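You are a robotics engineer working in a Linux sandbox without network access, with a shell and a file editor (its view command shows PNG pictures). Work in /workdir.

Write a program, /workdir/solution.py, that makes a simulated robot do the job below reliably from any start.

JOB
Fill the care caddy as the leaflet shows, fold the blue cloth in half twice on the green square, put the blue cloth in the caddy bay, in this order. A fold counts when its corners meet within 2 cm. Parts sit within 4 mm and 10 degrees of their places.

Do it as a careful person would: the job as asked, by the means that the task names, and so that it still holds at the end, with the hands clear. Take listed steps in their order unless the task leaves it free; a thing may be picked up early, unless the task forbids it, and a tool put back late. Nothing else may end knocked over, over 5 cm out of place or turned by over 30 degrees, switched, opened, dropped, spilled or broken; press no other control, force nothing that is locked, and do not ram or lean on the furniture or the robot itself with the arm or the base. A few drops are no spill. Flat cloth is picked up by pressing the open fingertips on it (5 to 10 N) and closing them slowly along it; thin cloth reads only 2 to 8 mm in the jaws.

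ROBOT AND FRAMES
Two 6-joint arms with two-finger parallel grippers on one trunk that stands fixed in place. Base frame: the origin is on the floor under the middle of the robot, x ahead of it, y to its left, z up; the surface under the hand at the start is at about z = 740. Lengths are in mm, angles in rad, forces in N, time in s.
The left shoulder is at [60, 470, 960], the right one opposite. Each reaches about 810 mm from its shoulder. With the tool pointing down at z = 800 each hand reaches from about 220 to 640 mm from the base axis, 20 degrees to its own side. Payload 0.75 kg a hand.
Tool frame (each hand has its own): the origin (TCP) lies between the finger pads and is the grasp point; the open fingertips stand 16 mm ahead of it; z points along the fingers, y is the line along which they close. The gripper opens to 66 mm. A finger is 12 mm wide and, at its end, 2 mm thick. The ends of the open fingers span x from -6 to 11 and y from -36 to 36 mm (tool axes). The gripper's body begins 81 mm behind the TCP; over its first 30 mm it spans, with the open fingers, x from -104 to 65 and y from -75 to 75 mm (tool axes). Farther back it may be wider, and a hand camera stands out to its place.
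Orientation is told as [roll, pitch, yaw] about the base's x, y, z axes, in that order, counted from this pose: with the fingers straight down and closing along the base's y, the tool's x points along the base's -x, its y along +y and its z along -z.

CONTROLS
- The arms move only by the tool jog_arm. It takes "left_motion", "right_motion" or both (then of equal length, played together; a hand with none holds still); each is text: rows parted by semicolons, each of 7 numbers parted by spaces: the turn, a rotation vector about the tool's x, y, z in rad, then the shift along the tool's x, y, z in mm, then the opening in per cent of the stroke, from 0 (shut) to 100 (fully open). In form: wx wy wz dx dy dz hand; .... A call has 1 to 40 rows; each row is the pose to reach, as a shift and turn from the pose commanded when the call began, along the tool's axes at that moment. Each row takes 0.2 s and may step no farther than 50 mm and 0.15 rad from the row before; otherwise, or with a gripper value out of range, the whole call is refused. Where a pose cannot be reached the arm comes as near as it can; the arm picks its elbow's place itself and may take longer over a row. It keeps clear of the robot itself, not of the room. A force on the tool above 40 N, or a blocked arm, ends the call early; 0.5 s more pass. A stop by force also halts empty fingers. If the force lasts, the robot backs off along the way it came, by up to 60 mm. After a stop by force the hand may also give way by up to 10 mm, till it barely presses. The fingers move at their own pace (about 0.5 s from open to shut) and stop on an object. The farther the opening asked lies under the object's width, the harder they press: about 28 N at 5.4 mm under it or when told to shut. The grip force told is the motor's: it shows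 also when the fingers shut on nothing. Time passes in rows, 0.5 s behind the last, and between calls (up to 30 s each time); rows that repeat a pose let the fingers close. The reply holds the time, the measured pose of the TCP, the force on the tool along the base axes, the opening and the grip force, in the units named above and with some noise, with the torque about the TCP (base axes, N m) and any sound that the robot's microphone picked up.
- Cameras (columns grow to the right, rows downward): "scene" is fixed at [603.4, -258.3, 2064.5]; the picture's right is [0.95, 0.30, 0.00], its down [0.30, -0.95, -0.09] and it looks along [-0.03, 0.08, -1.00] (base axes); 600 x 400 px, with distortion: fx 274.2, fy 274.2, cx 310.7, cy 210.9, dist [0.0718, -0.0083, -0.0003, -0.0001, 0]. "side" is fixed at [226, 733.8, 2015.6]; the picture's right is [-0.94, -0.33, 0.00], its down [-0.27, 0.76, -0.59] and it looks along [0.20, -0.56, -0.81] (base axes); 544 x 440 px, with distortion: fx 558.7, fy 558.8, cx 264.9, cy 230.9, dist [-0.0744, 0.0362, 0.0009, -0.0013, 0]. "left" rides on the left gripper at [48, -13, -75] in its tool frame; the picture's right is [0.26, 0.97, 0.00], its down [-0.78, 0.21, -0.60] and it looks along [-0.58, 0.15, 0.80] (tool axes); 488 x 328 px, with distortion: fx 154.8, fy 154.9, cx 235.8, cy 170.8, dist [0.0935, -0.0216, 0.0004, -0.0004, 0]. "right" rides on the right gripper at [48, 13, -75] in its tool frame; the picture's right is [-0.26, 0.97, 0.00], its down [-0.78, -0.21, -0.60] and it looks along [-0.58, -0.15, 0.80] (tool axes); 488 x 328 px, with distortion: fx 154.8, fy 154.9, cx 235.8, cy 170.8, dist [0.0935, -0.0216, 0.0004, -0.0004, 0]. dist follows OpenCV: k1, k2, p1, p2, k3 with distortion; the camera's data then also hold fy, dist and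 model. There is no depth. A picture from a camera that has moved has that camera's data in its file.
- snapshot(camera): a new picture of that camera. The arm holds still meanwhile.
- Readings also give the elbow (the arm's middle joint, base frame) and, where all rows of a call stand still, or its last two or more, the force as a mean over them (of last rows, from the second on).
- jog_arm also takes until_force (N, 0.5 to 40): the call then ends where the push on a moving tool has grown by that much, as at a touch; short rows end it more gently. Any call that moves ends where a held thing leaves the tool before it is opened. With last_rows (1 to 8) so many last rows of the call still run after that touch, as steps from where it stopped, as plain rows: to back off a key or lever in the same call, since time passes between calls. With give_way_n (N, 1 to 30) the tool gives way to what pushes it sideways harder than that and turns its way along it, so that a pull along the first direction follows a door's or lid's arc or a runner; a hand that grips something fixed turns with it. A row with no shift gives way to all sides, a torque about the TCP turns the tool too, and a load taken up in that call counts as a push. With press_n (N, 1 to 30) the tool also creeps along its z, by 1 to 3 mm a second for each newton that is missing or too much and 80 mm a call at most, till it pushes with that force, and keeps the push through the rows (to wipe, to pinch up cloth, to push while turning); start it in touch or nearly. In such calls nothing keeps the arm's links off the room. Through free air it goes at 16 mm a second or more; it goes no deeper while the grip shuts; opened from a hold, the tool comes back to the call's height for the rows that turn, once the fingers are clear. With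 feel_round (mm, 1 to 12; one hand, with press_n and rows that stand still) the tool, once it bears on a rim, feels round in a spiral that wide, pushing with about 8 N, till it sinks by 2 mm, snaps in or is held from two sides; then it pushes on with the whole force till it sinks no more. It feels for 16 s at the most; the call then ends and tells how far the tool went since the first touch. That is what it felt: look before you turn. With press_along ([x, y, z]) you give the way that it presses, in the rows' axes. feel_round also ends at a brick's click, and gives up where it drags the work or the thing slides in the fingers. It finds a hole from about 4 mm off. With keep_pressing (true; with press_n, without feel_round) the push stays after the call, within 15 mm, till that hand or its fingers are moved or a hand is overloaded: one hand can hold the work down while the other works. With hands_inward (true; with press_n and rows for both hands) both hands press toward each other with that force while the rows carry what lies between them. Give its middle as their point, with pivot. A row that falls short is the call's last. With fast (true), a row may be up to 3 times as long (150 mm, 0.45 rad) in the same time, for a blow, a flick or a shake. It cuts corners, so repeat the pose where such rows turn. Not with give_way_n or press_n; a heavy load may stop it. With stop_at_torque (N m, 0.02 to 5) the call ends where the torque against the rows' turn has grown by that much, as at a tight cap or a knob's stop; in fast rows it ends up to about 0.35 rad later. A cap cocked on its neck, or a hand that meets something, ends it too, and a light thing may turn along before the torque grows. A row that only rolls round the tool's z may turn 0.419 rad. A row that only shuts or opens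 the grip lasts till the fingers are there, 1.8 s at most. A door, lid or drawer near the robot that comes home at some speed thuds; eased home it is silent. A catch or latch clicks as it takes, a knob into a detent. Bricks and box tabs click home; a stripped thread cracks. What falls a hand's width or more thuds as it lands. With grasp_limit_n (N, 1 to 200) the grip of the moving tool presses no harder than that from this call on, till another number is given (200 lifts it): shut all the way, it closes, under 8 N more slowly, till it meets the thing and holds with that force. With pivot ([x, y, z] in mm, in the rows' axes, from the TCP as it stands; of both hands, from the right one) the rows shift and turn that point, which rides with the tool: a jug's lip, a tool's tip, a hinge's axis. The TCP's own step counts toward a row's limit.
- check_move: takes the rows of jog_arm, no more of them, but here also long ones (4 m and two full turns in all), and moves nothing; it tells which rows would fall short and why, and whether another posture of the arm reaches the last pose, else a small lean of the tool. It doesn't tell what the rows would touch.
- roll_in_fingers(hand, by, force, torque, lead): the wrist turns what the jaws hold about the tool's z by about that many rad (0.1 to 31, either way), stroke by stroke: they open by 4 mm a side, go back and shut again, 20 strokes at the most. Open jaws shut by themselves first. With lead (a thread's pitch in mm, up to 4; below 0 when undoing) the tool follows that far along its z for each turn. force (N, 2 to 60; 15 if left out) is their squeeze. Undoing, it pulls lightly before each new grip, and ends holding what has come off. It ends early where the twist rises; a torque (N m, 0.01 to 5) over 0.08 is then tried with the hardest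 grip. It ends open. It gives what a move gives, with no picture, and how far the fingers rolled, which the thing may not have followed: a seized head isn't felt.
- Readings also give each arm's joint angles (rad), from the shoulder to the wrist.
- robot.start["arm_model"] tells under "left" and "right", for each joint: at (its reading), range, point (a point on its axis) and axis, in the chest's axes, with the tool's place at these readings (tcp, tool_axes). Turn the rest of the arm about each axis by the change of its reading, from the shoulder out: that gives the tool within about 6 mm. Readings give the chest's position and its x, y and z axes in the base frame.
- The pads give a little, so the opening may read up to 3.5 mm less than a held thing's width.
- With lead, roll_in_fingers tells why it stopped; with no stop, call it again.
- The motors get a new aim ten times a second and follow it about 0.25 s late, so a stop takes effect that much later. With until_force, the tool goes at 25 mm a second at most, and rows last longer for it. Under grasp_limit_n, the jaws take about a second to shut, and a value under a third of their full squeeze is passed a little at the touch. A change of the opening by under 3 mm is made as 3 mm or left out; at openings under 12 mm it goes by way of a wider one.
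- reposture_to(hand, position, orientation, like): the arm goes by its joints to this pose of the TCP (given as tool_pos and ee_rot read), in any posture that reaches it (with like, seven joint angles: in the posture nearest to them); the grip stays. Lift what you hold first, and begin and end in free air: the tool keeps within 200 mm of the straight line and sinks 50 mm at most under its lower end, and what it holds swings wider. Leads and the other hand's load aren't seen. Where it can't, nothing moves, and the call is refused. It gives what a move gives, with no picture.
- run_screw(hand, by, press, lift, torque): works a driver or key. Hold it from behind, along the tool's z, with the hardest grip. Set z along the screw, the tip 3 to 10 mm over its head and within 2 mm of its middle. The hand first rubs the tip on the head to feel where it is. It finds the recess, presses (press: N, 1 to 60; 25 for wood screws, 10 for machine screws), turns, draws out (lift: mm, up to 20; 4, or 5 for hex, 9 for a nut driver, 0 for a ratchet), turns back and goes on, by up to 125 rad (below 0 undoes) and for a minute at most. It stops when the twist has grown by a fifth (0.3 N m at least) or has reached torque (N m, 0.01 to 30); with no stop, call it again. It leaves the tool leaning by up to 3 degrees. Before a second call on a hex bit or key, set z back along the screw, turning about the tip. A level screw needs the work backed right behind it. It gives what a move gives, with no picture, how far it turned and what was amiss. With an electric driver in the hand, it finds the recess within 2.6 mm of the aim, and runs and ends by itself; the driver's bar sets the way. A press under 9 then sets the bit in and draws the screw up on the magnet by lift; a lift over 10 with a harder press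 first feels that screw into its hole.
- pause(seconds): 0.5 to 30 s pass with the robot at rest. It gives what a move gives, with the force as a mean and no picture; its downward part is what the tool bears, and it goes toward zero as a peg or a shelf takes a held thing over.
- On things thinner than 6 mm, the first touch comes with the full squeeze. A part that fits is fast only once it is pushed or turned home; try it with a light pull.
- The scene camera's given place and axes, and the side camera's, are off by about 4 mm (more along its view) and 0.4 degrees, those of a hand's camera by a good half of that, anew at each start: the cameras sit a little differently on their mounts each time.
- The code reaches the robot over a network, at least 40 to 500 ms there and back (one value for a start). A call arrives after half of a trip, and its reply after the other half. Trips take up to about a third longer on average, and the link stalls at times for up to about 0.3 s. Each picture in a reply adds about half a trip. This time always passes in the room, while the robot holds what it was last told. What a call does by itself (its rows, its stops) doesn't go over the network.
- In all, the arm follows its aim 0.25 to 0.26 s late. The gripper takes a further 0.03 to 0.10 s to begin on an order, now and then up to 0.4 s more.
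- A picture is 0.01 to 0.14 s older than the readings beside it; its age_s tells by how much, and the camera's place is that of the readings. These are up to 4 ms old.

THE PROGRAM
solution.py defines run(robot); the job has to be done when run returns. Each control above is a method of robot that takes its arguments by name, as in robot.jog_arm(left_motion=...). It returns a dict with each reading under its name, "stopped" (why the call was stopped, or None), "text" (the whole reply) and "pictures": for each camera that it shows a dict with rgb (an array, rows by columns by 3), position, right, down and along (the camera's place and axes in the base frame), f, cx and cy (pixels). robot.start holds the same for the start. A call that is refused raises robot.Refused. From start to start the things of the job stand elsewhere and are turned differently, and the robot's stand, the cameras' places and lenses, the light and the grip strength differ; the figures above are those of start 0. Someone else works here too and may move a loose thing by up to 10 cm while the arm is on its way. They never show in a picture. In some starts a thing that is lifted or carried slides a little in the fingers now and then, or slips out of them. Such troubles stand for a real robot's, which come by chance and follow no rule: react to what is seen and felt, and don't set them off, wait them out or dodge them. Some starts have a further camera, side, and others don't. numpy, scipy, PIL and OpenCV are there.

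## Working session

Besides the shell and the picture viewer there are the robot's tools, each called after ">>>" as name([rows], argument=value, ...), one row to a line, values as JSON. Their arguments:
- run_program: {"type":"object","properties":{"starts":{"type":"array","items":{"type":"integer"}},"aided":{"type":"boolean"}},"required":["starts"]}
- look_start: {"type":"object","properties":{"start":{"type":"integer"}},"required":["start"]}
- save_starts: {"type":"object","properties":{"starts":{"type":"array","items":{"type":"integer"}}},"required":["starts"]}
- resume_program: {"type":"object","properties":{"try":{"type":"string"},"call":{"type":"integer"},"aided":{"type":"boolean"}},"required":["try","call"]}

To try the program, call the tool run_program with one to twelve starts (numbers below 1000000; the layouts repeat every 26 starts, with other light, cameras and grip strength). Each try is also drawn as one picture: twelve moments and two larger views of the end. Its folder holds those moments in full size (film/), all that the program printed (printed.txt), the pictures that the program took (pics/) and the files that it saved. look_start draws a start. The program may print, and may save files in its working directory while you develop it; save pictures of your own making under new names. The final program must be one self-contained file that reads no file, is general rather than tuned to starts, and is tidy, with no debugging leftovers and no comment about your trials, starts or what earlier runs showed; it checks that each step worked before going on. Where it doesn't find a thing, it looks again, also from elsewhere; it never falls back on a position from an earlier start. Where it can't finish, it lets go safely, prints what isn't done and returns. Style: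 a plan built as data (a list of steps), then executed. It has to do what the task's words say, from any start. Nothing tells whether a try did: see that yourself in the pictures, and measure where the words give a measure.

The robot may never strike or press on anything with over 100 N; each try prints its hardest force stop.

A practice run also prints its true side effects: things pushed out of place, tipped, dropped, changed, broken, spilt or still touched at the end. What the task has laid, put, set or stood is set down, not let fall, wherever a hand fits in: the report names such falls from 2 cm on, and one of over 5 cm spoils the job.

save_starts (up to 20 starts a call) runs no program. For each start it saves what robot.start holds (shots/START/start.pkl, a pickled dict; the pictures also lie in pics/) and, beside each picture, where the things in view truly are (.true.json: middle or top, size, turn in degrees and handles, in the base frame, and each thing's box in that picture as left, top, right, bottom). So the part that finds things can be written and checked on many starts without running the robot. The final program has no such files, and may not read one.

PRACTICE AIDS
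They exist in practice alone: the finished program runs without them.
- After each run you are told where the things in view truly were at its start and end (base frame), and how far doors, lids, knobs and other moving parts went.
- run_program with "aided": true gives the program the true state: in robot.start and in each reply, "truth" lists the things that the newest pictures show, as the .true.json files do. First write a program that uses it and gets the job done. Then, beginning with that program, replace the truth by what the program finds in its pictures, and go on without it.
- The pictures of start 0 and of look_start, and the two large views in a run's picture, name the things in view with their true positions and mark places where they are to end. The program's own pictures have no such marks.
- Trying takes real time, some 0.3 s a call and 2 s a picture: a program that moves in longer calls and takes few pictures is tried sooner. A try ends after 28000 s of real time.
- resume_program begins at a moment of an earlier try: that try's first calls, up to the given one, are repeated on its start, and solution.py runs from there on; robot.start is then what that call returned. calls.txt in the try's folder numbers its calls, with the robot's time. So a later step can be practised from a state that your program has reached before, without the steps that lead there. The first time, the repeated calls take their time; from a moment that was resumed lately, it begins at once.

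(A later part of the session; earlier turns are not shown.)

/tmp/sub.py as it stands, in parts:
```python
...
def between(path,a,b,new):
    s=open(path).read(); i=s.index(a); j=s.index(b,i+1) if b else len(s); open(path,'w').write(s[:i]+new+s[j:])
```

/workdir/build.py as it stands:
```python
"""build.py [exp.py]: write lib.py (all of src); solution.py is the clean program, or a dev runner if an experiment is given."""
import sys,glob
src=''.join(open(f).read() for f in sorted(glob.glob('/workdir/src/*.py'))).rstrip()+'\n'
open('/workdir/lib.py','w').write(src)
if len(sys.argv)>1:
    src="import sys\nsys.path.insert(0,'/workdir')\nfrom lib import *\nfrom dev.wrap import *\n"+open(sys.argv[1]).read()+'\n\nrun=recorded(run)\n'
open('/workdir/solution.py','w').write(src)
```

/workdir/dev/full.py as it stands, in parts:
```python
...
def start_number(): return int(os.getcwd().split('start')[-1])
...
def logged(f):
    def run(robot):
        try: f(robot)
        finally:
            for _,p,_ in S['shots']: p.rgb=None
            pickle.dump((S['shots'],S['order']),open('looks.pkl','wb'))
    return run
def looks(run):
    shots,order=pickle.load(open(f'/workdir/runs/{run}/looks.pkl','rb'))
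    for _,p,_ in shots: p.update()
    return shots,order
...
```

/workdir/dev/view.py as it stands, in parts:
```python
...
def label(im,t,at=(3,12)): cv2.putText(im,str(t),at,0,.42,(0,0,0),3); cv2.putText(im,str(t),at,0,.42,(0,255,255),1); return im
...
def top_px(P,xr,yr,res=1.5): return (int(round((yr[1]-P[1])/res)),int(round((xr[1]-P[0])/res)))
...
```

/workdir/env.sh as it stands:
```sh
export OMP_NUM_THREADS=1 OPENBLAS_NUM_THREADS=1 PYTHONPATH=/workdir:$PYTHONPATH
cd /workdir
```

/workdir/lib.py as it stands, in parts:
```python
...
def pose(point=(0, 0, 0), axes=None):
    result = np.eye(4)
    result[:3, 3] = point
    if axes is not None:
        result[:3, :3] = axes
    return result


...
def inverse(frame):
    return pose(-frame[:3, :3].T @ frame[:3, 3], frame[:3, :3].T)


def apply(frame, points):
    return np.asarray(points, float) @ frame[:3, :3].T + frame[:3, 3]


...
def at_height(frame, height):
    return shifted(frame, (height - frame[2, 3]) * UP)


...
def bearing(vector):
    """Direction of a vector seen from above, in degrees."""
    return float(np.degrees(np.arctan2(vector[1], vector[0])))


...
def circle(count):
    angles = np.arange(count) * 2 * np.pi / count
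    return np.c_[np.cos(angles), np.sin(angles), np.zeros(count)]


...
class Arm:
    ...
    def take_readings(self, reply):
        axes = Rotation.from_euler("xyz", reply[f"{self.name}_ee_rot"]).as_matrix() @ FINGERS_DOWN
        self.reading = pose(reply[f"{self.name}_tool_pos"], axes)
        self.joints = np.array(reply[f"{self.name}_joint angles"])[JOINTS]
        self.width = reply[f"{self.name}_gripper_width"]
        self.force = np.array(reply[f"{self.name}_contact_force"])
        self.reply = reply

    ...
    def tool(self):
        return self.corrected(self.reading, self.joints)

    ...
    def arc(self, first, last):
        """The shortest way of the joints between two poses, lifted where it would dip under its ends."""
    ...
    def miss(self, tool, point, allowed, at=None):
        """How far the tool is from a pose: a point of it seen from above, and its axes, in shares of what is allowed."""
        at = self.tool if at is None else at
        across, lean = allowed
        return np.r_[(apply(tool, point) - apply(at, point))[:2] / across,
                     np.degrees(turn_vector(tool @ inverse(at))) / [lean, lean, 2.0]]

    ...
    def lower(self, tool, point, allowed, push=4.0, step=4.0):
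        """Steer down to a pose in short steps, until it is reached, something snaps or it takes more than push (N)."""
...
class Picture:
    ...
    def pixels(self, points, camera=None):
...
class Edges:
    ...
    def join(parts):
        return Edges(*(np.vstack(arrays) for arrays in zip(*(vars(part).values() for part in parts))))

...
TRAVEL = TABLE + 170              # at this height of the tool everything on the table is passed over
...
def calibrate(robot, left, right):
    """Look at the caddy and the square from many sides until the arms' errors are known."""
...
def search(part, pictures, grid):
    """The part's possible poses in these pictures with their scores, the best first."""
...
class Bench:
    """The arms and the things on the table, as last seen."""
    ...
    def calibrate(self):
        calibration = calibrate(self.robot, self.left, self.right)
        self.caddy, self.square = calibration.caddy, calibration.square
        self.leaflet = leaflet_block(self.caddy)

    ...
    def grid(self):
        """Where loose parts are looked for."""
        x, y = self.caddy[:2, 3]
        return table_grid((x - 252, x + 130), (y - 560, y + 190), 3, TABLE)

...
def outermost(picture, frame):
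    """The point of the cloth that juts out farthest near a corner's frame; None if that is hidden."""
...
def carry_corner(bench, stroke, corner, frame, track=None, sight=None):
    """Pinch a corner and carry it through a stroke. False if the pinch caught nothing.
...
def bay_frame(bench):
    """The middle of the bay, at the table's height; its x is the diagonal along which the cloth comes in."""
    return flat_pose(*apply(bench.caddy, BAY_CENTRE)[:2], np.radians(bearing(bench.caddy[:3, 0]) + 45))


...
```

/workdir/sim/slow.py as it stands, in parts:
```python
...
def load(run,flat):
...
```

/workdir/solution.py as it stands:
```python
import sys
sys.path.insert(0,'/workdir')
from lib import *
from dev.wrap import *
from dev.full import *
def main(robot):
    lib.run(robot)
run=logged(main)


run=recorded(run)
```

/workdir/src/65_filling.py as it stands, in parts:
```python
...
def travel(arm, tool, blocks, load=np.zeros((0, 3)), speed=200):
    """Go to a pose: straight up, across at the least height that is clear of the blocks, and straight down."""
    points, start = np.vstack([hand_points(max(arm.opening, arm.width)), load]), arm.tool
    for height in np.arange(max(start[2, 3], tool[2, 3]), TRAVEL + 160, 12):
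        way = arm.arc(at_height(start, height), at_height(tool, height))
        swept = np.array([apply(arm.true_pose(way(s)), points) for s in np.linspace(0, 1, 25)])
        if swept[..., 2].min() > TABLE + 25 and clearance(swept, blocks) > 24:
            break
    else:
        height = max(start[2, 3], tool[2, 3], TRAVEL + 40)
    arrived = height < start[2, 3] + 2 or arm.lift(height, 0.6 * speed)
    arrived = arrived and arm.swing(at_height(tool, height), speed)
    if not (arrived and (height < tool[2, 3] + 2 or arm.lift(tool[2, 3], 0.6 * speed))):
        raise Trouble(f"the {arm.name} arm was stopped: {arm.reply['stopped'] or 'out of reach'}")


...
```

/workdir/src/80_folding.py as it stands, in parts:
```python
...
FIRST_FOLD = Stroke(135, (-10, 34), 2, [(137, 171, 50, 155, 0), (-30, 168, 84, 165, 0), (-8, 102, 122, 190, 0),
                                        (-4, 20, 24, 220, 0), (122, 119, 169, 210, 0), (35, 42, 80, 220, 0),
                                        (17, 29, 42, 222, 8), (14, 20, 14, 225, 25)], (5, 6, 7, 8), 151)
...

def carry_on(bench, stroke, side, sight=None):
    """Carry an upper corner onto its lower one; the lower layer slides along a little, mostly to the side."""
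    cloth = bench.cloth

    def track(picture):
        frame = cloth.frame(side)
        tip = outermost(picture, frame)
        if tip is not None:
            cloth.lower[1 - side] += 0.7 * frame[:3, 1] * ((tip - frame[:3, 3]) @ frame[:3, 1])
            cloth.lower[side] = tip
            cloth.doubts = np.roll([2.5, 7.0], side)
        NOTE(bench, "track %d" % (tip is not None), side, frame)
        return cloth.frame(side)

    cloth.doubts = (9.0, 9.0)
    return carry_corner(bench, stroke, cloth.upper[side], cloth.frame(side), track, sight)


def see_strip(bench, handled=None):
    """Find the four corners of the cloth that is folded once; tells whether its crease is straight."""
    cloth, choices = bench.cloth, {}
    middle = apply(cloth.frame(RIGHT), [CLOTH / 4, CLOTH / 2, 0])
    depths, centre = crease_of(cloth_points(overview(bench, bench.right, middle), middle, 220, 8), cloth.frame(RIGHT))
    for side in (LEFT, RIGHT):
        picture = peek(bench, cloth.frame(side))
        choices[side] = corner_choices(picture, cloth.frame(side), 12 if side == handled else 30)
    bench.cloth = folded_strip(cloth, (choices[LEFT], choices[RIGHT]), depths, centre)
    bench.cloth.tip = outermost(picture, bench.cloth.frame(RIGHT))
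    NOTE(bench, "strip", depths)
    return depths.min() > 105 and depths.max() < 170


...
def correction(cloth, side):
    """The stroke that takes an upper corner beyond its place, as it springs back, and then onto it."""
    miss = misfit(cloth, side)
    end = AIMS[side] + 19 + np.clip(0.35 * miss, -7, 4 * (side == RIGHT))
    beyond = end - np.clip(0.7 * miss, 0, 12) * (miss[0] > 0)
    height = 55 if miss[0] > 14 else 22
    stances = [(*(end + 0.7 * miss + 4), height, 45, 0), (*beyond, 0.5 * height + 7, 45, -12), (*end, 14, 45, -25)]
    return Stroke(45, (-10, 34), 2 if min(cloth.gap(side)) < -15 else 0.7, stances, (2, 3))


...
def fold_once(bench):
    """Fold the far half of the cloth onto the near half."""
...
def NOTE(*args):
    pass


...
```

View /workdir/v/a.png

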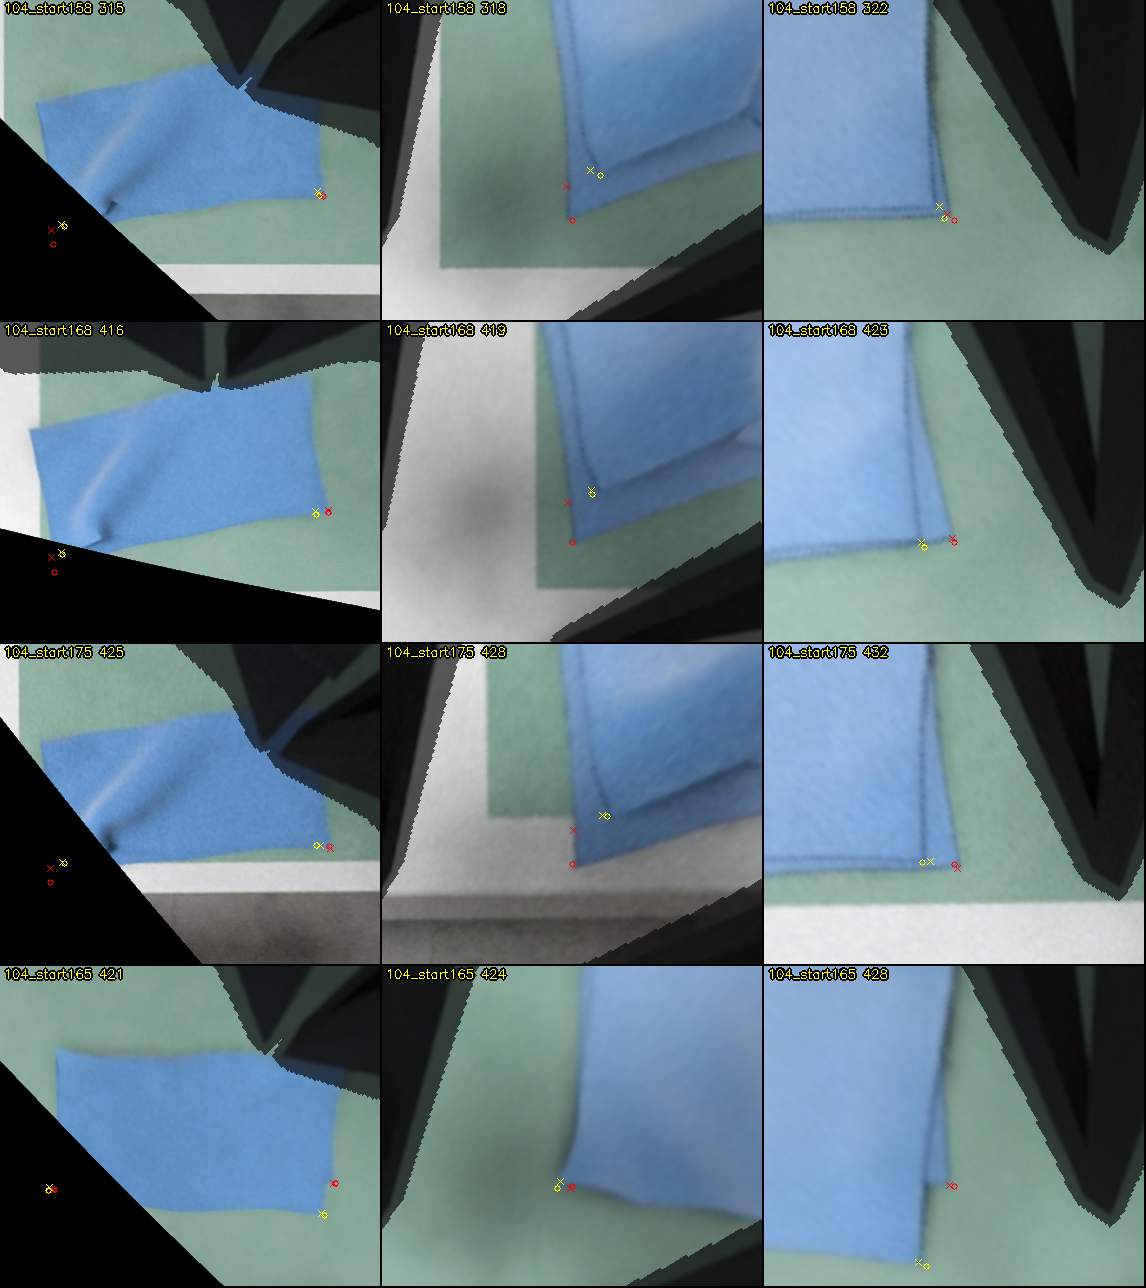

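```bash
cd /workdir; . ./env.sh; cat > /tmp/t2.py <<'EOF'
from dev.full import *
import sys,re
for run in sorted(glob.glob('runs/104_*'))+sorted(glob.glob('runs/103_*')):
    txt=open(run+'/full.txt').read(); m=re.search(r'== checkpoint (\d+) one',txt)
    if not m or ('103_' in run and 'variant 3' not in txt): continue
    shots,order=looks(run[5:]); n=int(m.group(1))
    sel=[s for s in shots if s[0]<=n][-8:-2]
    c0=np.array(sel[0][2]['own_corners'])[order]
    print(run[5:],' | '.join('D%s C%s A%s B%s'%(js((c-c0)[0,:2]),js((c-c0)[1,:2]),js((c[2]-c[0])[:2]*[1,-1]),js((c[3]-c[1])[:2])) for s in sel[1:] for c in [np.array(s[2]['own_corners'])[order]]))
    print('      ',re.findall(r'track (\d) prior \S+ err \[(\S+?\])',txt)[:4])
EOF
python /tmp/t2.py
```

```text
104_start156 D[11,14] C[-7,15] A[124,130] B[6,-3] | D[9,14] C[-7,15] A[44,34] B[2,4] | D[7,15] C[-7,15] A[24,23] B[3,4] | D[-1,17] C[-6,16] A[23,12] B[3,3] | D[-1,17] C[-6,16] A[16,2] B[3,3]
       [('1', '[-2,2]'), ('1', '[-1,2]'), ('1', '[0,2]'), ('0', '[8,0]')]
104_start158 D[20,7] C[-7,6] A[113,143] B[2,4] | D[16,6] C[-7,6] A[36,47] B[2,4] | D[2,6] C[-4,5] A[26,32] B[2,4] | D[-17,6] C[1,4] A[27,20] B[1,4] | D[-34,4] C[5,4] A[18,11] B[1,4]
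       [('1', '[0,2]'), ('1', '[0,3]'), ('1', '[0,3]'), ('1', '[0,3]')]
104_start159 D[7,6] C[3,8] A[114,139] B[-1,1] | D[8,6] C[3,7] A[32,44] B[0,4] | D[6,6] C[3,7] A[17,29] B[0,4] | D[-3,5] C[4,5] A[18,17] B[1,3] | D[-2,5] C[4,5] A[12,3] B[1,3]
       [('1', '[-3,0]'), ('1', '[-4,-1]'), ('1', '[-4,-1]'), ('0', '[5,0]')]
104_start165 D[16,13] C[4,11] A[122,125] B[-26,0] | D[16,13] C[4,11] A[42,35] B[-32,12] | D[15,13] C[4,10] A[22,20] B[-32,13] | D[12,13] C[4,10] A[15,7] B[-32,11] | D[13,12] C[4,10] A[-1,-6] B[-32,11]
       [('1', '[1,2]'), ('1', '[1,3]'), ('1', '[1,3]'), ('0', '[4,3]')]
104_start168 D[11,9] C[4,11] A[110,144] B[1,12] | D[10,10] C[5,11] A[30,48] B[1,12] | D[-5,9] C[8,10] A[24,32] B[0,13] | D[-25,6] C[13,9] A[26,18] B[-1,12] | D[-47,1] C[18,8] A[19,8] B[-2,12]
       [('1', '[-1,3]'), ('1', '[-2,1]'), ('1', '[0,1]'), ('1', '[-1,3]')]
104_start169 D[10,16] C[-3,17] A[120,138] B[3,-17] | D[11,16] C[-3,17] A[34,40] B[-1,-6] | D[11,16] C[-3,17] A[16,26] B[-1,-6] | D[11,21] C[-4,21] A[11,18] B[-2,-6] | D[11,21] C[-4,20] A[4,9] B[-2,-5]
       [('1', '[2,4]'), ('1', '[2,4]'), ('1', '[2,4]'), ('0', '[2,-1]')]
104_start170 D[6,7] C[4,7] A[127,121] B[6,-20] | D[6,7] C[3,8] A[41,37] B[0,-7] | D[6,7] C[3,7] A[18,24] B[1,-7] | D[6,7] C[3,7] A[11,15] B[1,-7] | D[6,7] C[3,7] A[5,7] B[1,-7]
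       [('1', '[0,1]'), ('1', '[0,2]'), ('1', '[-1,2]'), ('0', '[-1,2]')]
104_start175 D[12,9] C[-10,9] A[105,149] B[4,13] | D[9,8] C[-10,9] A[33,46] B[4,13] | D[-7,8] C[-7,8] A[26,32] B[4,13] | D[-27,7] C[-2,6] A[25,20] B[3,13] | D[-46,6] C[3,6] A[19,14] B[1,13]
       [('1', '[-3,-2]'), ('1', '[-4,1]'), ('1', '[-3,0]'), ('1', '[-4,2]')]
103_start102 D[16,11] C[1,12] A[119,126] B[-15,-4] | D[14,11] C[1,12] A[44,34] B[-19,13] | D[10,11] C[2,12] A[29,21] B[-19,12] | D[1,12] C[4,12] A[27,9] B[-20,12] | D[-6,11] C[5,13] A[25,-4] B[-20,11]
       [('1', '[-1,1]'), ('1', '[-1,1]'), ('1', '[-1,2]'), ('1', '[-1,1]')]
103_start79 D[12,8] C[-6,8] A[125,128] B[0,7] | D[11,8] C[-6,8] A[37,44] B[1,8] | D[5,7] C[-5,7] A[25,30] B[1,8] | D[-7,6] C[-2,6] A[26,19] B[0,8] | D[-18,4] C[1,5] A[18,3] B[0,8]
       [('1', '[-2,-1]'), ('1', '[-4,0]'), ('1', '[-3,0]'), ('1', '[-4,1]')]
103_start83 D[15,11] C[6,11] A[108,144] B[-4,-18] | D[14,11] C[6,12] A[36,44] B[-12,3] | D[14,11] C[6,12] A[19,30] B[-11,3] | D[14,11] C[6,12] A[13,19] B[-11,2] | D[14,11] C[6,12] A[4,3] B[-11,2]
       [('1', '[0,3]'), ('1', '[0,3]'), ('1', '[1,2]'), ('0', '[1,2]')]
103_start85 D[7,6] C[4,7] A[125,125] B[9,-10] | D[7,6] C[4,7] A[40,37] B[8,-6] | D[7,6] C[4,6] A[23,25] B[8,-6] | D[7,6] C[4,6] A[16,12] B[8,-6] | D[7,6] C[4,6] A[10,7] B[8,-6]
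       [('1', '[-1,1]'), ('1', '[-1,1]'), ('1', '[-2,1]'), ('0', '[-2,1]')]
103_start86 D[14,12] C[-7,11] A[113,140] B[7,13] | D[12,12] C[-7,11] A[36,48] B[7,13] | D[2,11] C[-4,11] A[26,33] B[5,12] | D[-17,10] C[1,10] A[28,20] B[4,13] | D[-32,8] C[5,11] A[20,12] B[3,13]
       [('1', '[1,3]'), ('1', '[1,3]'), ('1', '[1,5]'), ('1', '[0,5]')]
103_start96 D[14,11] C[2,13] A[122,133] B[2,-11] | D[14,11] C[2,13] A[39,40] B[1,-3] | D[13,11] C[2,12] A[22,30] B[1,-2] | D[12,12] C[2,12] A[16,20] B[1,-2] | D[12,11] C[2,13] A[8,8] B[1,-3]
       [('1', '[-1,2]'), ('1', '[-1,1]'), ('0', '[0,1]'), ('0', '[1,0]')]
```

```bash
cd /workdir; . ./env.sh; cat > /tmp/t3.py <<'EOF'
import pickle,numpy as np,sys
np.set_printoptions(suppress=True,linewidth=200)
start,log=pickle.load(open(f'runs/{sys.argv[1]}/log.pkl','rb'))
a,b=int(sys.argv[2]),int(sys.argv[3])
for i,(n,kw,rep) in enumerate(log,1):
    if a<=i<=b:
        if n=='jog_arm':
            h=[k for k in kw if 'motion' in k][0].split('_')[0]
            print(i,h,len(kw[h+'_motion'].split(';')),np.round(rep[h+'_tool_pos']),np.round(rep[h+'_joint angles'],2)[[0,1,3,4,5,6]],'F',np.round(rep[h+'_contact_force']),'w',rep[h+'_gripper_width'],(rep['stopped'] or '')[:60])
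        else: print(i,n,kw)
EOF
python /tmp/t3.py 104_start162 378 391; python - <<'EOF'
import pickle
start,log=pickle.load(open(f'/workdir/runs/104_start162/log.pkl','rb'))
print(start['arm_model']['right']['range'])
EOF
```

```text
378 right 10 [ 547. -389. 1056.] [ 0.17  0.44  0.97 -0.01  1.65 -1.12] F [-15.  -2.  -6.] w 60.0 
379 right 13 [ 547. -388.  816.] [ 0.17  0.61  1.51 -0.    0.94 -1.13] F [2. 1. 3.] w 60.0 
380 right 6 [ 546. -389.  765.] [ 0.17  0.71  1.53 -0.01  0.82 -1.12] F [-0. -0.  3.] w 60.0 
381 right 8 [ 547. -389.  758.] [ 0.17  0.72  1.53 -0.01  0.8  -1.12] F [-9. -2.  9.] w 59.8 
382 right 21 [ 498. -581.  759.] [-0.25  0.61  1.76  0.    0.66 -1.84] F [8. 1. 9.] w 60.0 
383 right 6 [ 496. -580.  808.] [-0.25  0.5   1.75  0.01  0.79 -1.84] F [ 1. -0. -8.] w 60.0 
384 right 7 [ 495. -580.  911.] [-0.25  0.32  1.64  0.01  1.07 -1.84] F [ 1. -0. -6.] w 60.0 
385 right 17 [ 356. -503. 1067.] [-0.1  -0.38  1.96 -0.02  1.29 -0.04] F [ 8. -2.  2.] w 4.1 
386 snapshot {'camera': 'right'}
387 right 5 [ 426. -502. 1064.] [-0.08 -0.15  1.75 -0.01  1.27 -0.02] F [-8.  0. -4.] w 4.1 
388 snapshot {'camera': 'right'}
389 right 23 [ 588. -351. 1006.] [ 0.24  0.84  0.42 -0.05  1.92 -2.05] F [14.  3.  3.] w 44.2 stopped in row 23 (right hand): the force on the tool passed
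390 left 2 [ 339.  469. 1001.] [-0.03 -0.22  2.01  0.04  1.38 -0.  ] F [-4.  0. -3.] w 66.0 
391 right 25 [ 331. -594. 1004.] [-0.44 -0.25  2.03  0.01  1.26  0.  ] F [ 9. -4.  2.] w 44.2 
[[-3.05433, 3.05433], [-1.81514, 1.22173], [0.0, 0.0], [0.03491, 3.10669], [-3.05433, 3.05433], [-1.8326, 2.19911], [-3.05433, 3.05433]]
```

```bash
cd /workdir; . ./env.sh; grep -n "checkpoint" runs/104_start170/full.txt | tail -3; python /tmp/t3.py 104_start170 400 440; grep -n "checkpoint" runs/104_start169/full.txt | tail -3; python /tmp/t3.py 104_start169 606 636
```

```text
250:== checkpoint 394 fold the cloth in half again
252:== checkpoint 405 dragged
265:== checkpoint 437 put the cloth in the bay
400 right 40 [520.  38. 772.] [ 0.85  1.08  0.87 -0.09  0.58  1.74] F [4. 4. 1.] w 4.3 
401 right 1 [525.  42. 770.] [ 0.85  1.09  0.89 -0.11  0.5   1.77] F [2. 3. 4.] w 4.3 
402 right 1 [523.  43. 768.] [ 0.85  1.09  0.9  -0.1   0.49  1.76] F [-11. -13.   4.] w 4.3 
403 right 1 [521.  48. 769.] [ 0.86  1.09  0.9  -0.1   0.48  1.77] F [-5. -5.  3.] w 4.3 
404 right 1 [521.  48. 770.] [ 0.86  1.09  0.9  -0.1   0.47  1.77] F [ 1.  3. -0.] w 30.0 
405 right 7 [494.  19. 807.] [ 0.86  0.87  1.22 -0.14  0.39  1.81] F [13. 14. -6.] w 30.2 
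406 right 7 [491.  17. 898.] [ 0.86  0.72  1.17 -0.09  0.6   1.76] F [ 1.  1. -6.] w 30.2 
407 right 6 [430. -50. 985.] [0.84 0.44 1.27 0.02 1.02 1.59] F [11. 12.  0.] w 4.6 
408 snapshot {'camera': 'right'}
409 right 17 [ 322. -589.  998.] [-0.45 -0.2   2.    0.04  1.36  0.  ] F [ 8. -4.  2.] w 4.6 
410 left 16 [ 493.   63. 1003.] [ 0.77  0.93  0.27 -0.05  1.74  0.05] F [ 1. -1.  2.] w 59.8 
411 left 10 [494.  63. 839.] [ 0.77  0.86  0.98 -0.06  1.11  0.07] F [ 3. -2.  4.] w 59.8 
412 left 7 [513.  45. 787.] [ 0.77  1.06  0.76 -0.05  1.13  0.06] F [-17.  17.   2.] w 59.8 
413 left 8 [514.  45. 765.] [ 0.77  1.1   0.76 -0.05  1.09  0.06] F [-8.  8.  3.] w 59.8 
414 left 6 [535.  64. 762.] [ 0.71  1.1   0.75 -0.    1.08 -0.14] F [-17.  13.   6.] w 59.8 
415 left 6 [534.  64. 802.] [ 0.71  1.06  0.7  -0.    1.19 -0.14] F [ 1. -2. -8.] w 59.8 
416 left 7 [531.  67. 907.] [ 0.71  1.    0.47 -0.    1.49 -0.13] F [-4.  3. -6.] w 59.8 
417 left 16 [477.  91. 991.] [ 0.75  0.65  0.84 -0.04  1.47  1.54] F [ 20. -18.   6.] w 5.8 
418 snapshot {'camera': 'left'}
419 left 16 [498.  60. 997.] [ 0.76  0.88  0.4  -0.03  1.64 -0.01] F [ 5. -5.  4.] w 60.2 
420 left 10 [499.  60. 847.] [ 0.76  0.83  0.99 -0.04  1.08 -0.  ] F [ 2. -2.  4.] w 60.2 
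421 left 7 [516.  44. 794.] [ 0.76  1.05  0.74 -0.04  1.13 -0.  ] F [-17.  17.   2.] w 60.2 
422 left 1 [514.  42. 793.] [ 0.77  1.06  0.73 -0.04  1.15  0.  ] F [-18.  16.   2.] w 60.2 
423 left 8 [516.  40. 775.] [ 0.77  1.09  0.73 -0.04  1.11  0.  ] F [1. 0. 5.] w 60.2 
424 left 6 [537.  66. 766.] [ 0.71  1.1   0.76 -0.02  1.08 -0.07] F [-16.  13.   3.] w 60.2 
425 left 6 [536.  66. 812.] [ 0.71  1.03  0.72 -0.02  1.19 -0.07] F [ 1. -2. -7.] w 60.2 
426 left 7 [536.  66. 908.] [ 0.71  1.01  0.44 -0.02  1.48 -0.06] F [-7.  7. -5.] w 60.2 
427 left 16 [478.  90. 989.] [ 0.75  0.66  0.83 -0.03  1.48  1.53] F [ 18. -18.   4.] w 4.8 
428 snapshot {'camera': 'left'}
429 left 16 [509.  55. 997.] [ 0.76  0.92  0.33 -0.04  1.63  0.01] F [-1.  0.  1.] w 60.2 
430 left 10 [510.  55. 844.] [ 0.76  0.86  0.96 -0.04  1.04  0.02] F [0. 0. 4.] w 60.2 
431 left 7 [519.  45. 791.] [ 0.76  1.02  0.84 -0.04  1.03  0.02] F [-13.  13.   3.] w 60.2 
432 left 8 [520.  43. 770.] [ 0.76  1.05  0.83 -0.04  0.99  0.02] F [-2.  2.  4.] w 60.2 
433 left 6 [530.  58. 763.] [ 0.72  1.04  0.88 -0.01  0.94 -0.09] F [ 13. -13.   2.] w 60.0 
434 left 6 [528.  61. 813.] [ 0.72  0.96  0.87 -0.01  1.04 -0.08] F [ 1. -1. -8.] w 60.2 
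435 left 7 [527.  60. 910.] [ 0.72  0.88  0.7  -0.01  1.29 -0.08] F [-1.  0. -6.] w 60.2 
436 left 16 [478.  90. 988.] [ 0.75  0.66  0.82 -0.03  1.48  1.53] F [ 17. -18.   4.] w 4.8 
437 snapshot {'camera': 'left'}
438 left 2 [478.  91. 989.] [ 0.75  0.66  0.83 -0.04  1.48  1.54] F [ 14. -11.   2.] w 65.8 
439 left 13 [ 348.  471. 1002.] [-0.   -0.22  2.   -0.    1.35 -0.05] F [ 9. -1.  2.] w 65.8 
440 right 2 [ 319. -588.  999.] [-0.45 -0.21  2.01  0.04  1.36  0.  ] F [ 3. -2.  1.] w 65.5 
324:== checkpoint 591 fold the cloth in half again
326:== checkpoint 600 dragged
339:== checkpoint 633 put the cloth in the bay
606 left 10 [495.  64. 826.] [ 0.77  0.88  0.98 -0.07  1.08 -0.08] F [-13.  12.   1.] w 59.5 
607 left 6 [507.  52. 782.] [ 0.77  1.    0.88 -0.07  1.04 -0.07] F [-15.  14.   3.] w 59.5 
608 left 8 [510.  51. 761.] [ 0.77  1.04  0.88 -0.07  1.   -0.07] F [-9.  7.  4.] w 59.8 
609 left 6 [529.  63. 761.] [ 0.75  1.07  0.83 -0.13  1.01  0.12] F [-11.   8.   8.] w 59.8 
610 left 6 [530.  67. 803.] [ 0.74  1.01  0.81 -0.12  1.12  0.11] F [ 0. -0. -7.] w 59.5 
611 left 7 [530.  68. 899.] [ 0.75  0.95  0.6  -0.12  1.4   0.11] F [-3.  2. -5.] w 59.5 
612 left 15 [478.  94. 989.] [ 0.77  0.68  0.79 -0.09  1.53  1.59] F [ 20. -17.   4.] w 5.4 
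613 snapshot {'camera': 'left'}
614 left 16 [502.  71. 991.] [ 0.76  0.95  0.29 -0.09  1.74 -0.01] F [ 8. -7. -0.] w 60.2 
615 left 10 [498.  74. 836.] [ 0.76  0.87  0.96 -0.1   1.14 -0.  ] F [-12.  12.   1.] w 60.2 
616 left 7 [518.  55. 790.] [ 0.76  1.05  0.75 -0.09  1.16 -0.01] F [-17.  16.   2.] w 60.2 
617 left 1 [516.  57. 790.] [ 0.76  1.06  0.74 -0.09  1.18 -0.02] F [-17.  16.   2.] w 60.2 
618 left 8 [519.  57. 770.] [ 0.76  1.09  0.74 -0.09  1.14 -0.02] F [ 2. -2.  4.] w 60.2 
619 left 4 [528.  63. 764.] [ 0.74  1.12  0.72 -0.1   1.14  0.05] F [-17.  16.   4.] w 60.2 
620 left 6 [529.  64. 813.] [ 0.75  1.06  0.67 -0.11  1.25  0.05] F [ 2. -1. -7.] w 60.2 
621 left 7 [528.  65. 896.] [ 0.75  1.07  0.36 -0.1   1.56  0.05] F [ 7. -7. -3.] w 60.2 
622 left 16 [480.  95. 991.] [ 0.76  0.68  0.79 -0.09  1.52  1.58] F [ 15. -14.   2.] w 5.4 
623 snapshot {'camera': 'left'}
624 left 16 [502.  73. 998.] [ 0.76  0.9   0.35 -0.09  1.71 -0.01] F [ 4. -4.  1.] w 60.2 
625 left 10 [497.  76. 837.] [ 0.76  0.84  1.01 -0.09  1.1  -0.01] F [-12.  12.   2.] w 60.2 
626 left 7 [518.  57. 790.] [ 0.76  1.05  0.75 -0.09  1.16 -0.02] F [-17.  17.   2.] w 60.2 
627 left 1 [517.  57. 790.] [ 0.76  1.06  0.74 -0.09  1.18 -0.02] F [-12.  11.   1.] w 60.2 
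628 left 8 [519.  57. 771.] [ 0.76  1.08  0.76 -0.09  1.13 -0.02] F [ 3. -2.  4.] w 60.2 
629 left 4 [528.  65. 763.] [ 0.74  1.12  0.72 -0.11  1.13  0.05] F [-12.   9.   3.] w 60.2 
630 left 6 [528.  65. 811.] [ 0.74  1.05  0.7  -0.1   1.24  0.05] F [ 0. -2. -7.] w 60.2 
631 left 7 [527.  66. 897.] [ 0.74  1.06  0.37 -0.1   1.56  0.04] F [-2.  0. -6.] w 60.2 
632 left 16 [481.  96. 991.] [ 0.76  0.68  0.79 -0.09  1.52  1.58] F [  9. -10.   0.] w 5.4 
633 snapshot {'camera': 'left'}
634 left 2 [478.  96. 992.] [ 0.76  0.67  0.8  -0.09  1.52  1.59] F [ 1. -1. -5.] w 66.0 
635 left 13 [ 342.  482. 1004.] [ 0.01 -0.22  2.   -0.07  1.38  0.01] F [10. -0.  3.] w 66.0 
636 right 2 [ 323. -584.  999.] [-0.47 -0.22  2.02  0.08  1.33 -0.05] F [ 4. -2.  3.] w 66.0 
```

```bash
cd /workdir; . ./env.sh; cat > /tmp/v3.py <<'EOF'
from dev.full import *
import sys,re
ims=[]
for run in sys.argv[1:]:
    shots,order=looks(run); txt=open(f'/workdir/runs/{run}/full.txt').read()
    n=int(re.search(r'== checkpoint (\d+) fold the cloth in half again',txt).group(1))
    ck=pickle.load(open(f'/workdir/runs/{run}/ck_{n:04d}.pkl','rb')); b=ck[1][0]; off=(b.square[:3,3]-ck[2]['green square']['top'])*[1,1,0]
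    sel=[s for s in shots if s[0]>=n][:5]; row=[]
    for k,(m,p,t) in enumerate(sel):
        c=(np.array(t['own_corners'])+off)[order]; q=c[1]+[70,70,0] if k==0 else lib.bay_frame(b)[:3,3]
        xr,yr,res=(q[0]-140,q[0]+120),(q[1]-140,q[1]+120),1.05
        im=top(p,xr,yr,res,TABLE+(8 if k==0 else 21),230)
        for P,col in zip(c,[(0,0,255),(0,0,0),(0,255,255),(0,255,0)]): cv2.circle(im,top_px(P,xr,yr,res),3,col,1)
        row.append(label(im,f'{run} {m}'))
    ims+=row+[row[0]*0]*(5-len(row))
grid(ims,5)
EOF
python /tmp/v3.py 104_start156 104_start168 104_start169 104_start170 104_start159
```

```text
(no output)
```

View /workdir/v/a.png

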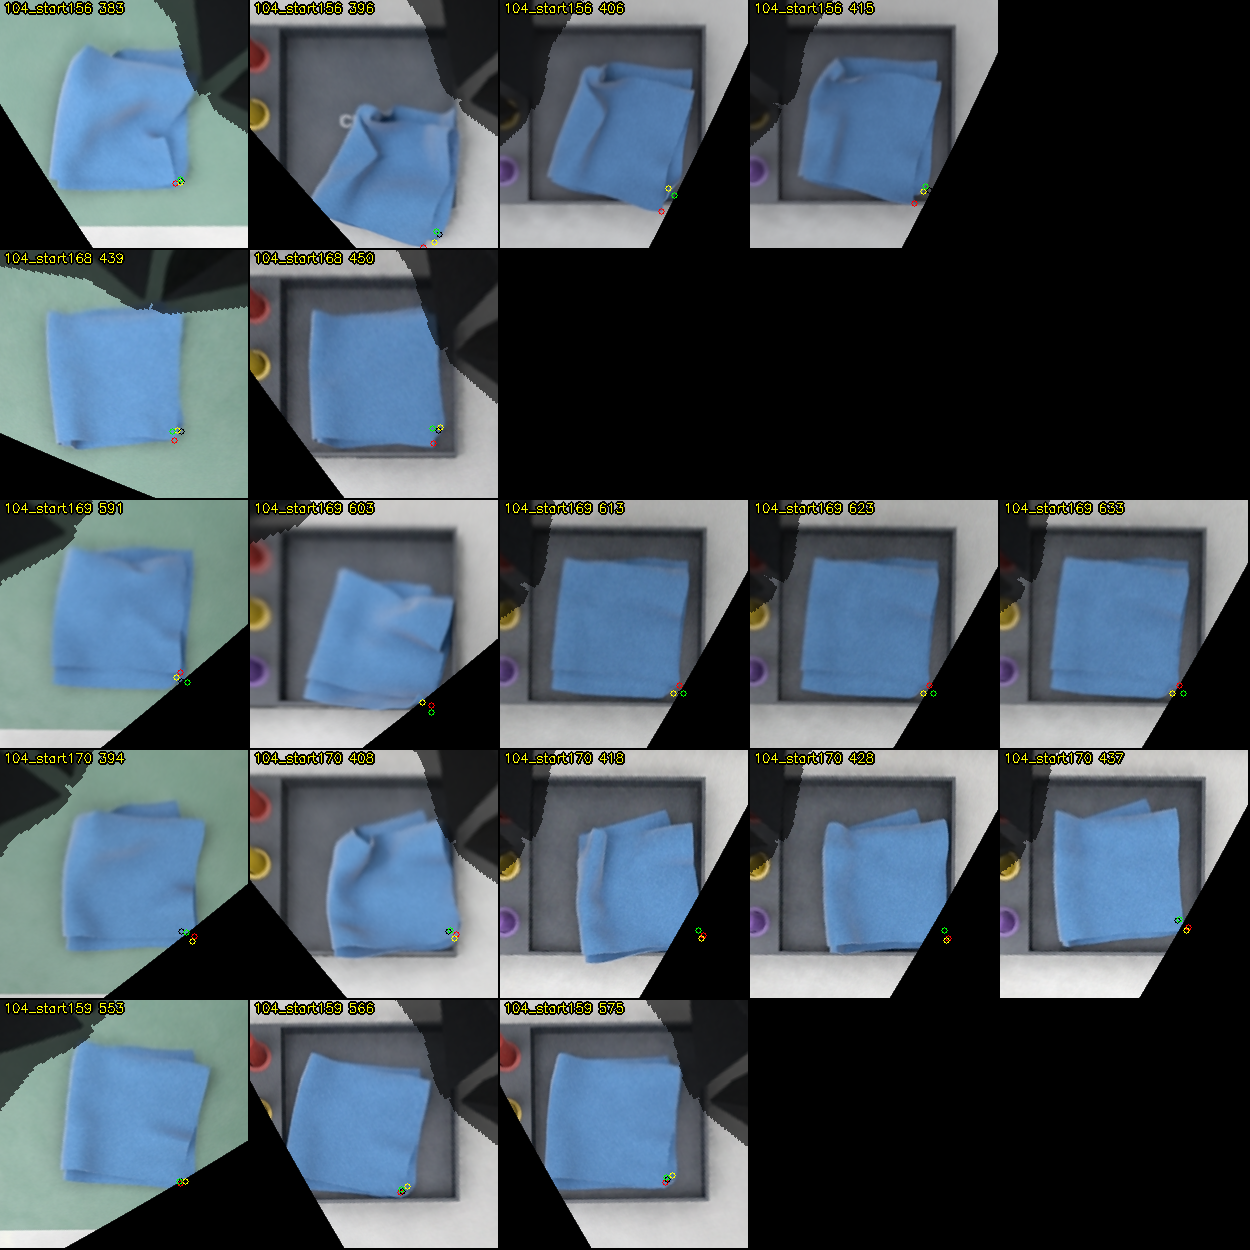

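```bash
cd /workdir; . ./env.sh; cat > /tmp/t4.py <<'EOF'
from dev.full import *
import sys,re
ims=[]
for run in sorted(glob.glob('runs/104_*'))+sorted(glob.glob('runs/103_*')):
    txt=open(run+'/full.txt').read(); m=re.search(r'== checkpoint (\d+) one',txt)
    if not m or ('103_' in run and 'variant 3' not in txt): continue
    shots,order=looks(run[5:]); n=int(m.group(1))
    ck=pickle.load(open(f'{run}/ck_{n:04d}.pkl','rb')); b=ck[1][0]; off=(b.square[:3,3]-ck[2]['green square']['top'])*[1,1,0]
    sel=[s for s in shots if s[0]<=n][-8:-2]
    C=[(np.array(s[2]['own_corners'])+off)[order] for s in sel]
    T=[s[1].tool for s in sel]
    hov=apply(inverse(T[0]),C[0][2]); start,log=pickle.load(open(run+'/log.pkl','rb'))
    arm=b.right; arm.take_readings(log[sel[1][0]-3][2]); pin=apply(inverse(arm.tool),C[0][2])
    arm.take_readings(log[sel[1][0]-4][2]); pre=apply(inverse(arm.tool),C[0][2])
    print(run[5:],'pressed',js(pre),'closed',js(pin),'w',re.search(r'pinch width (\S+)',txt).group(1),'tip in tool',[js(apply(inverse(t),c[2])) for t,c in zip(T[1:5],C[1:5])],'x dir %.0f'%bearing(T[0][:3,0]),'A',js((C[5][2]-C[5][0])[:2]*[1,-1]),'B',js((C[5][3]-C[5][1])[:2]))
    im=np.ascontiguousarray(sel[4][1].raw[...,::-1]); cv2.circle(im,tuple(sel[4][1].pixels(C[4][2]).round().astype(int)),3,(0,255,255),1); cv2.circle(im,tuple(sel[4][1].pixels(C[4][0]).round().astype(int)),3,(0,0,255),1)
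    ims.append(label(cv2.resize(im[40:220,150:330],None,fx=1.4,fy=1.4),run[5:]))
grid(ims,5)
EOF
python /tmp/t4.py
```

```text
104_start156 pressed [-1,-12,13] closed [-2,-26,14] w 1.6 tip in tool ['[-3,1,2]', '[-3,0,2]', '[-3,0,2]', '[-3,0,2]'] x dir -45 A [16,2] B [3,3]
104_start158 pressed [-1,-9,17] closed [-1,-24,18] w 1.7 tip in tool ['[10,-3,7]', '[8,-2,5]', '[10,-1,5]', '[10,-1,5]'] x dir -47 A [18,11] B [1,4]
104_start159 pressed [0,-11,13] closed [2,-29,14] w 2.1 tip in tool ['[1,0,7]', '[-1,-1,7]', '[-1,-1,7]', '[-1,-1,7]'] x dir -50 A [12,3] B [1,3]
104_start165 pressed [0,-10,15] closed [1,-24,15] w 1.8 tip in tool ['[-3,0,-5]', '[-2,0,-5]', '[-3,0,-4]', '[-2,0,-5]'] x dir -44 A [-1,-6] B [-32,11]
104_start168 pressed [-1,-11,13] closed [-1,-26,14] w 1.9 tip in tool ['[12,0,4]', '[11,0,3]', '[11,0,4]', '[11,0,3]'] x dir -48 A [19,8] B [-2,12]
104_start169 pressed [-2,-11,12] closed [-2,-26,13] w 2.4 tip in tool ['[4,2,7]', '[5,2,6]', '[6,1,6]', '[6,1,6]'] x dir -46 A [4,9] B [-2,-5]
104_start170 pressed [-2,-9,13] closed [-1,-26,13] w 2.2 tip in tool ['[2,1,9]', '[2,0,9]', '[3,0,9]', '[3,0,9]'] x dir -42 A [5,7] B [1,-7]
104_start175 pressed [1,-12,13] closed [1,-27,13] w 1.6 tip in tool ['[6,-1,5]', '[5,-1,5]', '[5,-2,5]', '[5,-1,5]'] x dir -49 A [19,14] B [1,13]
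103_start102 pressed [-2,-16,12] closed [-2,-28,13] w 1.9 tip in tool ['[-8,2,1]', '[-7,1,1]', '[-6,1,1]', '[-5,1,0]'] x dir -45 A [25,-4] B [-20,11]
103_start79 pressed [1,-11,13] closed [1,-28,14] w 2.0 tip in tool ['[3,-1,6]', '[3,-1,7]', '[2,-2,7]', '[2,-2,7]'] x dir -42 A [18,3] B [0,8]
103_start83 pressed [1,-8,16] closed [1,-23,17] w 2.0 tip in tool ['[6,0,7]', '[5,-1,6]', '[6,0,7]', '[6,0,6]'] x dir -48 A [4,3] B [-11,2]
103_start85 pressed [-5,1,13] closed [-4,-16,13] w 1.5 tip in tool ['[-4,0,5]', '[-5,-1,5]', '[-4,-1,5]', '[-4,0,5]'] x dir -46 A [10,7] B [8,-6]
103_start86 pressed [-3,-9,13] closed [-2,-25,14] w 1.8 tip in tool ['[9,0,4]', '[9,-1,5]', '[10,-1,4]', '[10,-1,5]'] x dir -46 A [20,12] B [3,13]
103_start96 pressed [-1,-8,15] closed [-2,-22,16] w 1.9 tip in tool ['[3,-2,8]', '[2,-2,7]', '[2,-1,7]', '[2,-1,6]'] x dir -43 A [8,8] B [1,-3]
```

View /workdir/v/a.png

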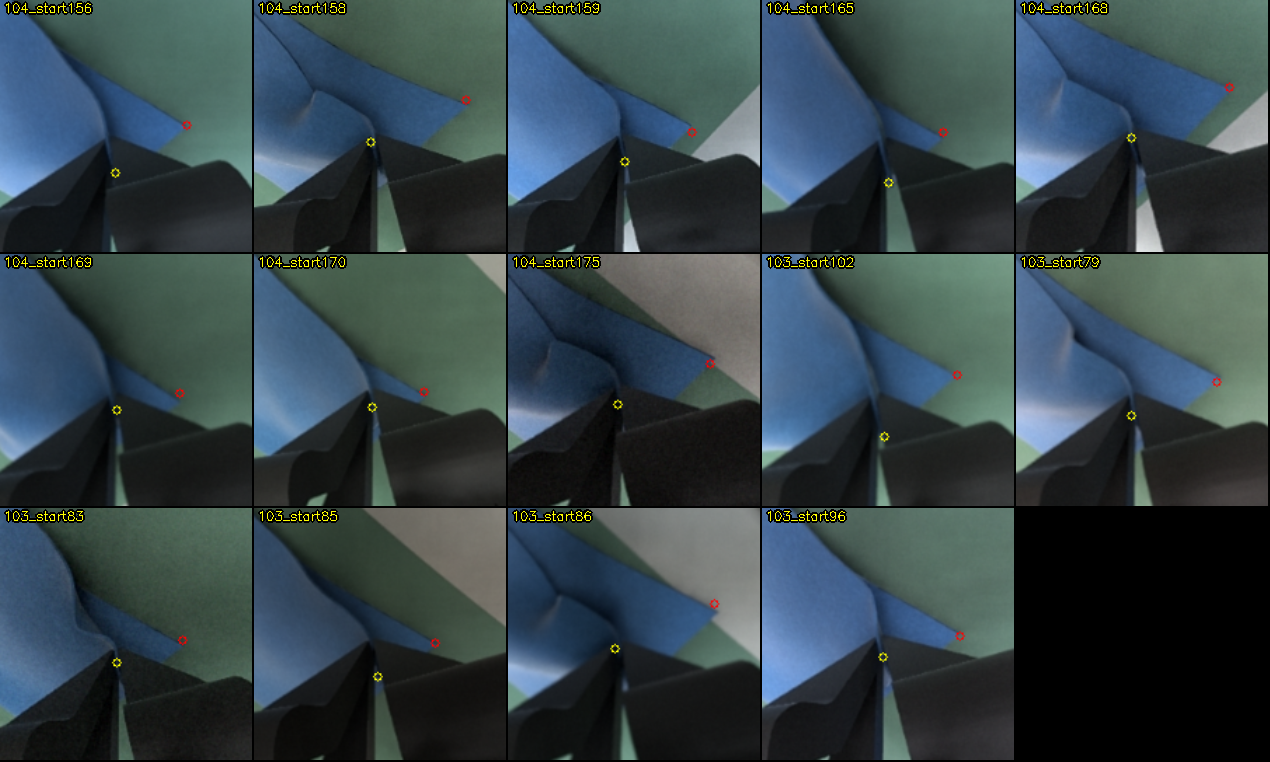

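```bash
cd /workdir; . ./env.sh; cat > /tmp/e.py <<'EOF'
from dev.sub import *
p='src/65_filling.py'
sub(p,"""    for height in np.arange(max(start[2, 3], tool[2, 3]), TRAVEL + 160, 12):
        way = arm.arc(at_height(start, height), at_height(tool, height))
""","""    for height in np.arange(max(min(start[2, 3], TRAVEL), tool[2, 3]), TRAVEL + 160, 12):
        way = arm.arc(at_height(start, max(height, start[2, 3])), at_height(tool, height))
""")
p='src/80_folding.py'
between(p,"def carry_on(","def see_strip",'''def carry_on(bench, stroke, side, sight=None):
    """Carry an upper corner onto its lower one, following that as it slides, but not where it is drawn along."""
    cloth, sightings = bench.cloth, []

    def track(picture):
        frame = cloth.frame(side)
        tip = outermost(picture, frame)
        if tip is not None:
            cloth.lower[1 - side] += 0.7 * frame[:3, 1] * ((tip - frame[:3, 3]) @ frame[:3, 1])
            cloth.lower[side] = tip
            sightings.append(tip @ frame[:3, 0] if sightings else tip @ cloth.frame(side)[:3, 0])
            cloth.doubts = np.roll([3.0, 7.0], side)
        NOTE(bench, "track %d" % (tip is not None), side, frame)
        return cloth.frame(side)

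    cloth.doubts = (9.0, 9.0)
    return carry_corner(bench, stroke, cloth.upper[side], cloth.frame(side), track, sight)


''')
sub(p,"            sightings.append(tip @ frame[:3, 0] if sightings else tip @ cloth.frame(side)[:3, 0])\n","            sightings.append(tip)\n")
sub(p,"""        NOTE(bench, "track %d" % (tip is not None), side, frame)
        return cloth.frame(side)
""","""        NOTE(bench, "track %d" % (tip is not None), side, frame)
        drawn = max((sightings[0] - sightings[-1]) @ frame[:3, 0] - 2, 0) if sightings else 0
        return cloth.frame(side) @ pose([min(1.2 * drawn, 18), -min(0.5 * drawn, 7), 0])
""")
sub(p,"stances, (2, 3))","stances, (1, 2, 3) if miss[0] > 0 else ())")
EOF
python /tmp/e.py; cat > exp/c4.py <<'EOF'
from dev.full import *
LIFTS=[(132,103,172,210,0),(122,114,190,210,0)]
def main(robot):
    CHECKPOINT=lib.CHECKPOINT; b=Bench(robot); b.calibrate(); CHECKPOINT(b,'calibrated')
    v=start_number()//26%len(LIFTS); print('  R variant',v)
    FIRST_FOLD.stances[4]=LIFTS[v]
    lib.even_up=lambda b: True
    fold_once(b)
run=logged(main)
EOF
cat > dev/first.py <<'EOF'
from dev.full import *
import sys,re
def first(pattern):
    rows=[]
    for run in sorted(glob.glob('/workdir/runs/'+pattern)):
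        run=run.split('/')[-1]; txt=open(f'/workdir/runs/{run}/full.txt').read(); m=re.search(r'== checkpoint (\d+) one',txt)
        if not m: print(run,'no fold',txt[-300:]); continue
        shots,order=looks(run); n=int(m.group(1)); k=len(re.findall('r track',txt[:m.start()]))
        ck=pickle.load(open(f'/workdir/runs/{run}/ck_{n:04d}.pkl','rb')); b=ck[1][0]; off=(b.square[:3,3]-ck[2]['green square']['top'])*[1,1,0]
        sel=[s for s in shots if s[0]<=n][-4-k:-2]; C=[(np.array(s[2]['own_corners'])+off)[order] for s in sel]
        v=re.search(r'variant (\d+)',txt); s=re.search(r'strip true (.*?) err .* top (\d+) .* yaw (\S+)',txt)
        rows.append((v.group(1) if v else '',run[9:],'tip',js(apply(inverse(sel[1][1].tool),C[1][2])[[0,2]]),'D',js((C[1]-C[0])[0,:2]),'B5',js((C[1][3]-C[1][1])),'D end',js((C[-1]-C[1])[0,:2]),s.group(1),'top',s.group(2),'yaw',s.group(3)))
    for r in sorted(rows): print(*r)
if __name__=='__main__': first(sys.argv[1])
EOF
python build.py exp/c4.py; python -m dev.first '104_*' | grep -v "no fold" | head -20
```

```text
 calls 342 wall 784 cpu 91

 calls 391 wall 703 cpu 34

 calls 454 wall 1028 cpu 166

 calls 436 wall 1045 cpu 148

 156 tip [-3,2] D [11,14] B5 [6,-3,2] D end [-12,3] A [16,2] B [3,3] seen [14,2] [5,2] top 17 yaw 1
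 158 tip [10,7] D [20,7] B5 [2,4,3] D end [-54,-3] A [16,14] B [2,4] seen [5,10] [4,3] top 24 yaw 10
 159 tip [1,7] D [7,6] B5 [-1,1,3] D end [-9,-1] A [12,3] B [1,3] seen [8,1] [2,1] top 18 yaw -2
 165 tip [-3,-5] D [16,13] B5 [-26,0,19] D end [-3,-1] A [-1,-6] B [-32,12] seen [3,-4] [-30,13] top 18 yaw 1
 168 tip [12,4] D [11,9] B5 [1,12,3] D end [-58,-8] A [17,12] B [1,12] seen [3,11] [1,12] top 20 yaw 13
 169 tip [4,7] D [10,16] B5 [3,-17,1] D end [1,5] A [4,9] B [-2,-5] seen [5,9] [2,1] top 26 yaw -2
 170 tip [2,9] D [6,7] B5 [6,-20,2] D end [0,0] A [4,7] B [0,-7] seen [4,8] [1,2] top 18 yaw 4
 175 tip [6,5] D [12,9] B5 [4,13,4] D end [-58,-3] A [17,16] B [3,13] seen [5,12] [4,11] top 26 yaw 7
```

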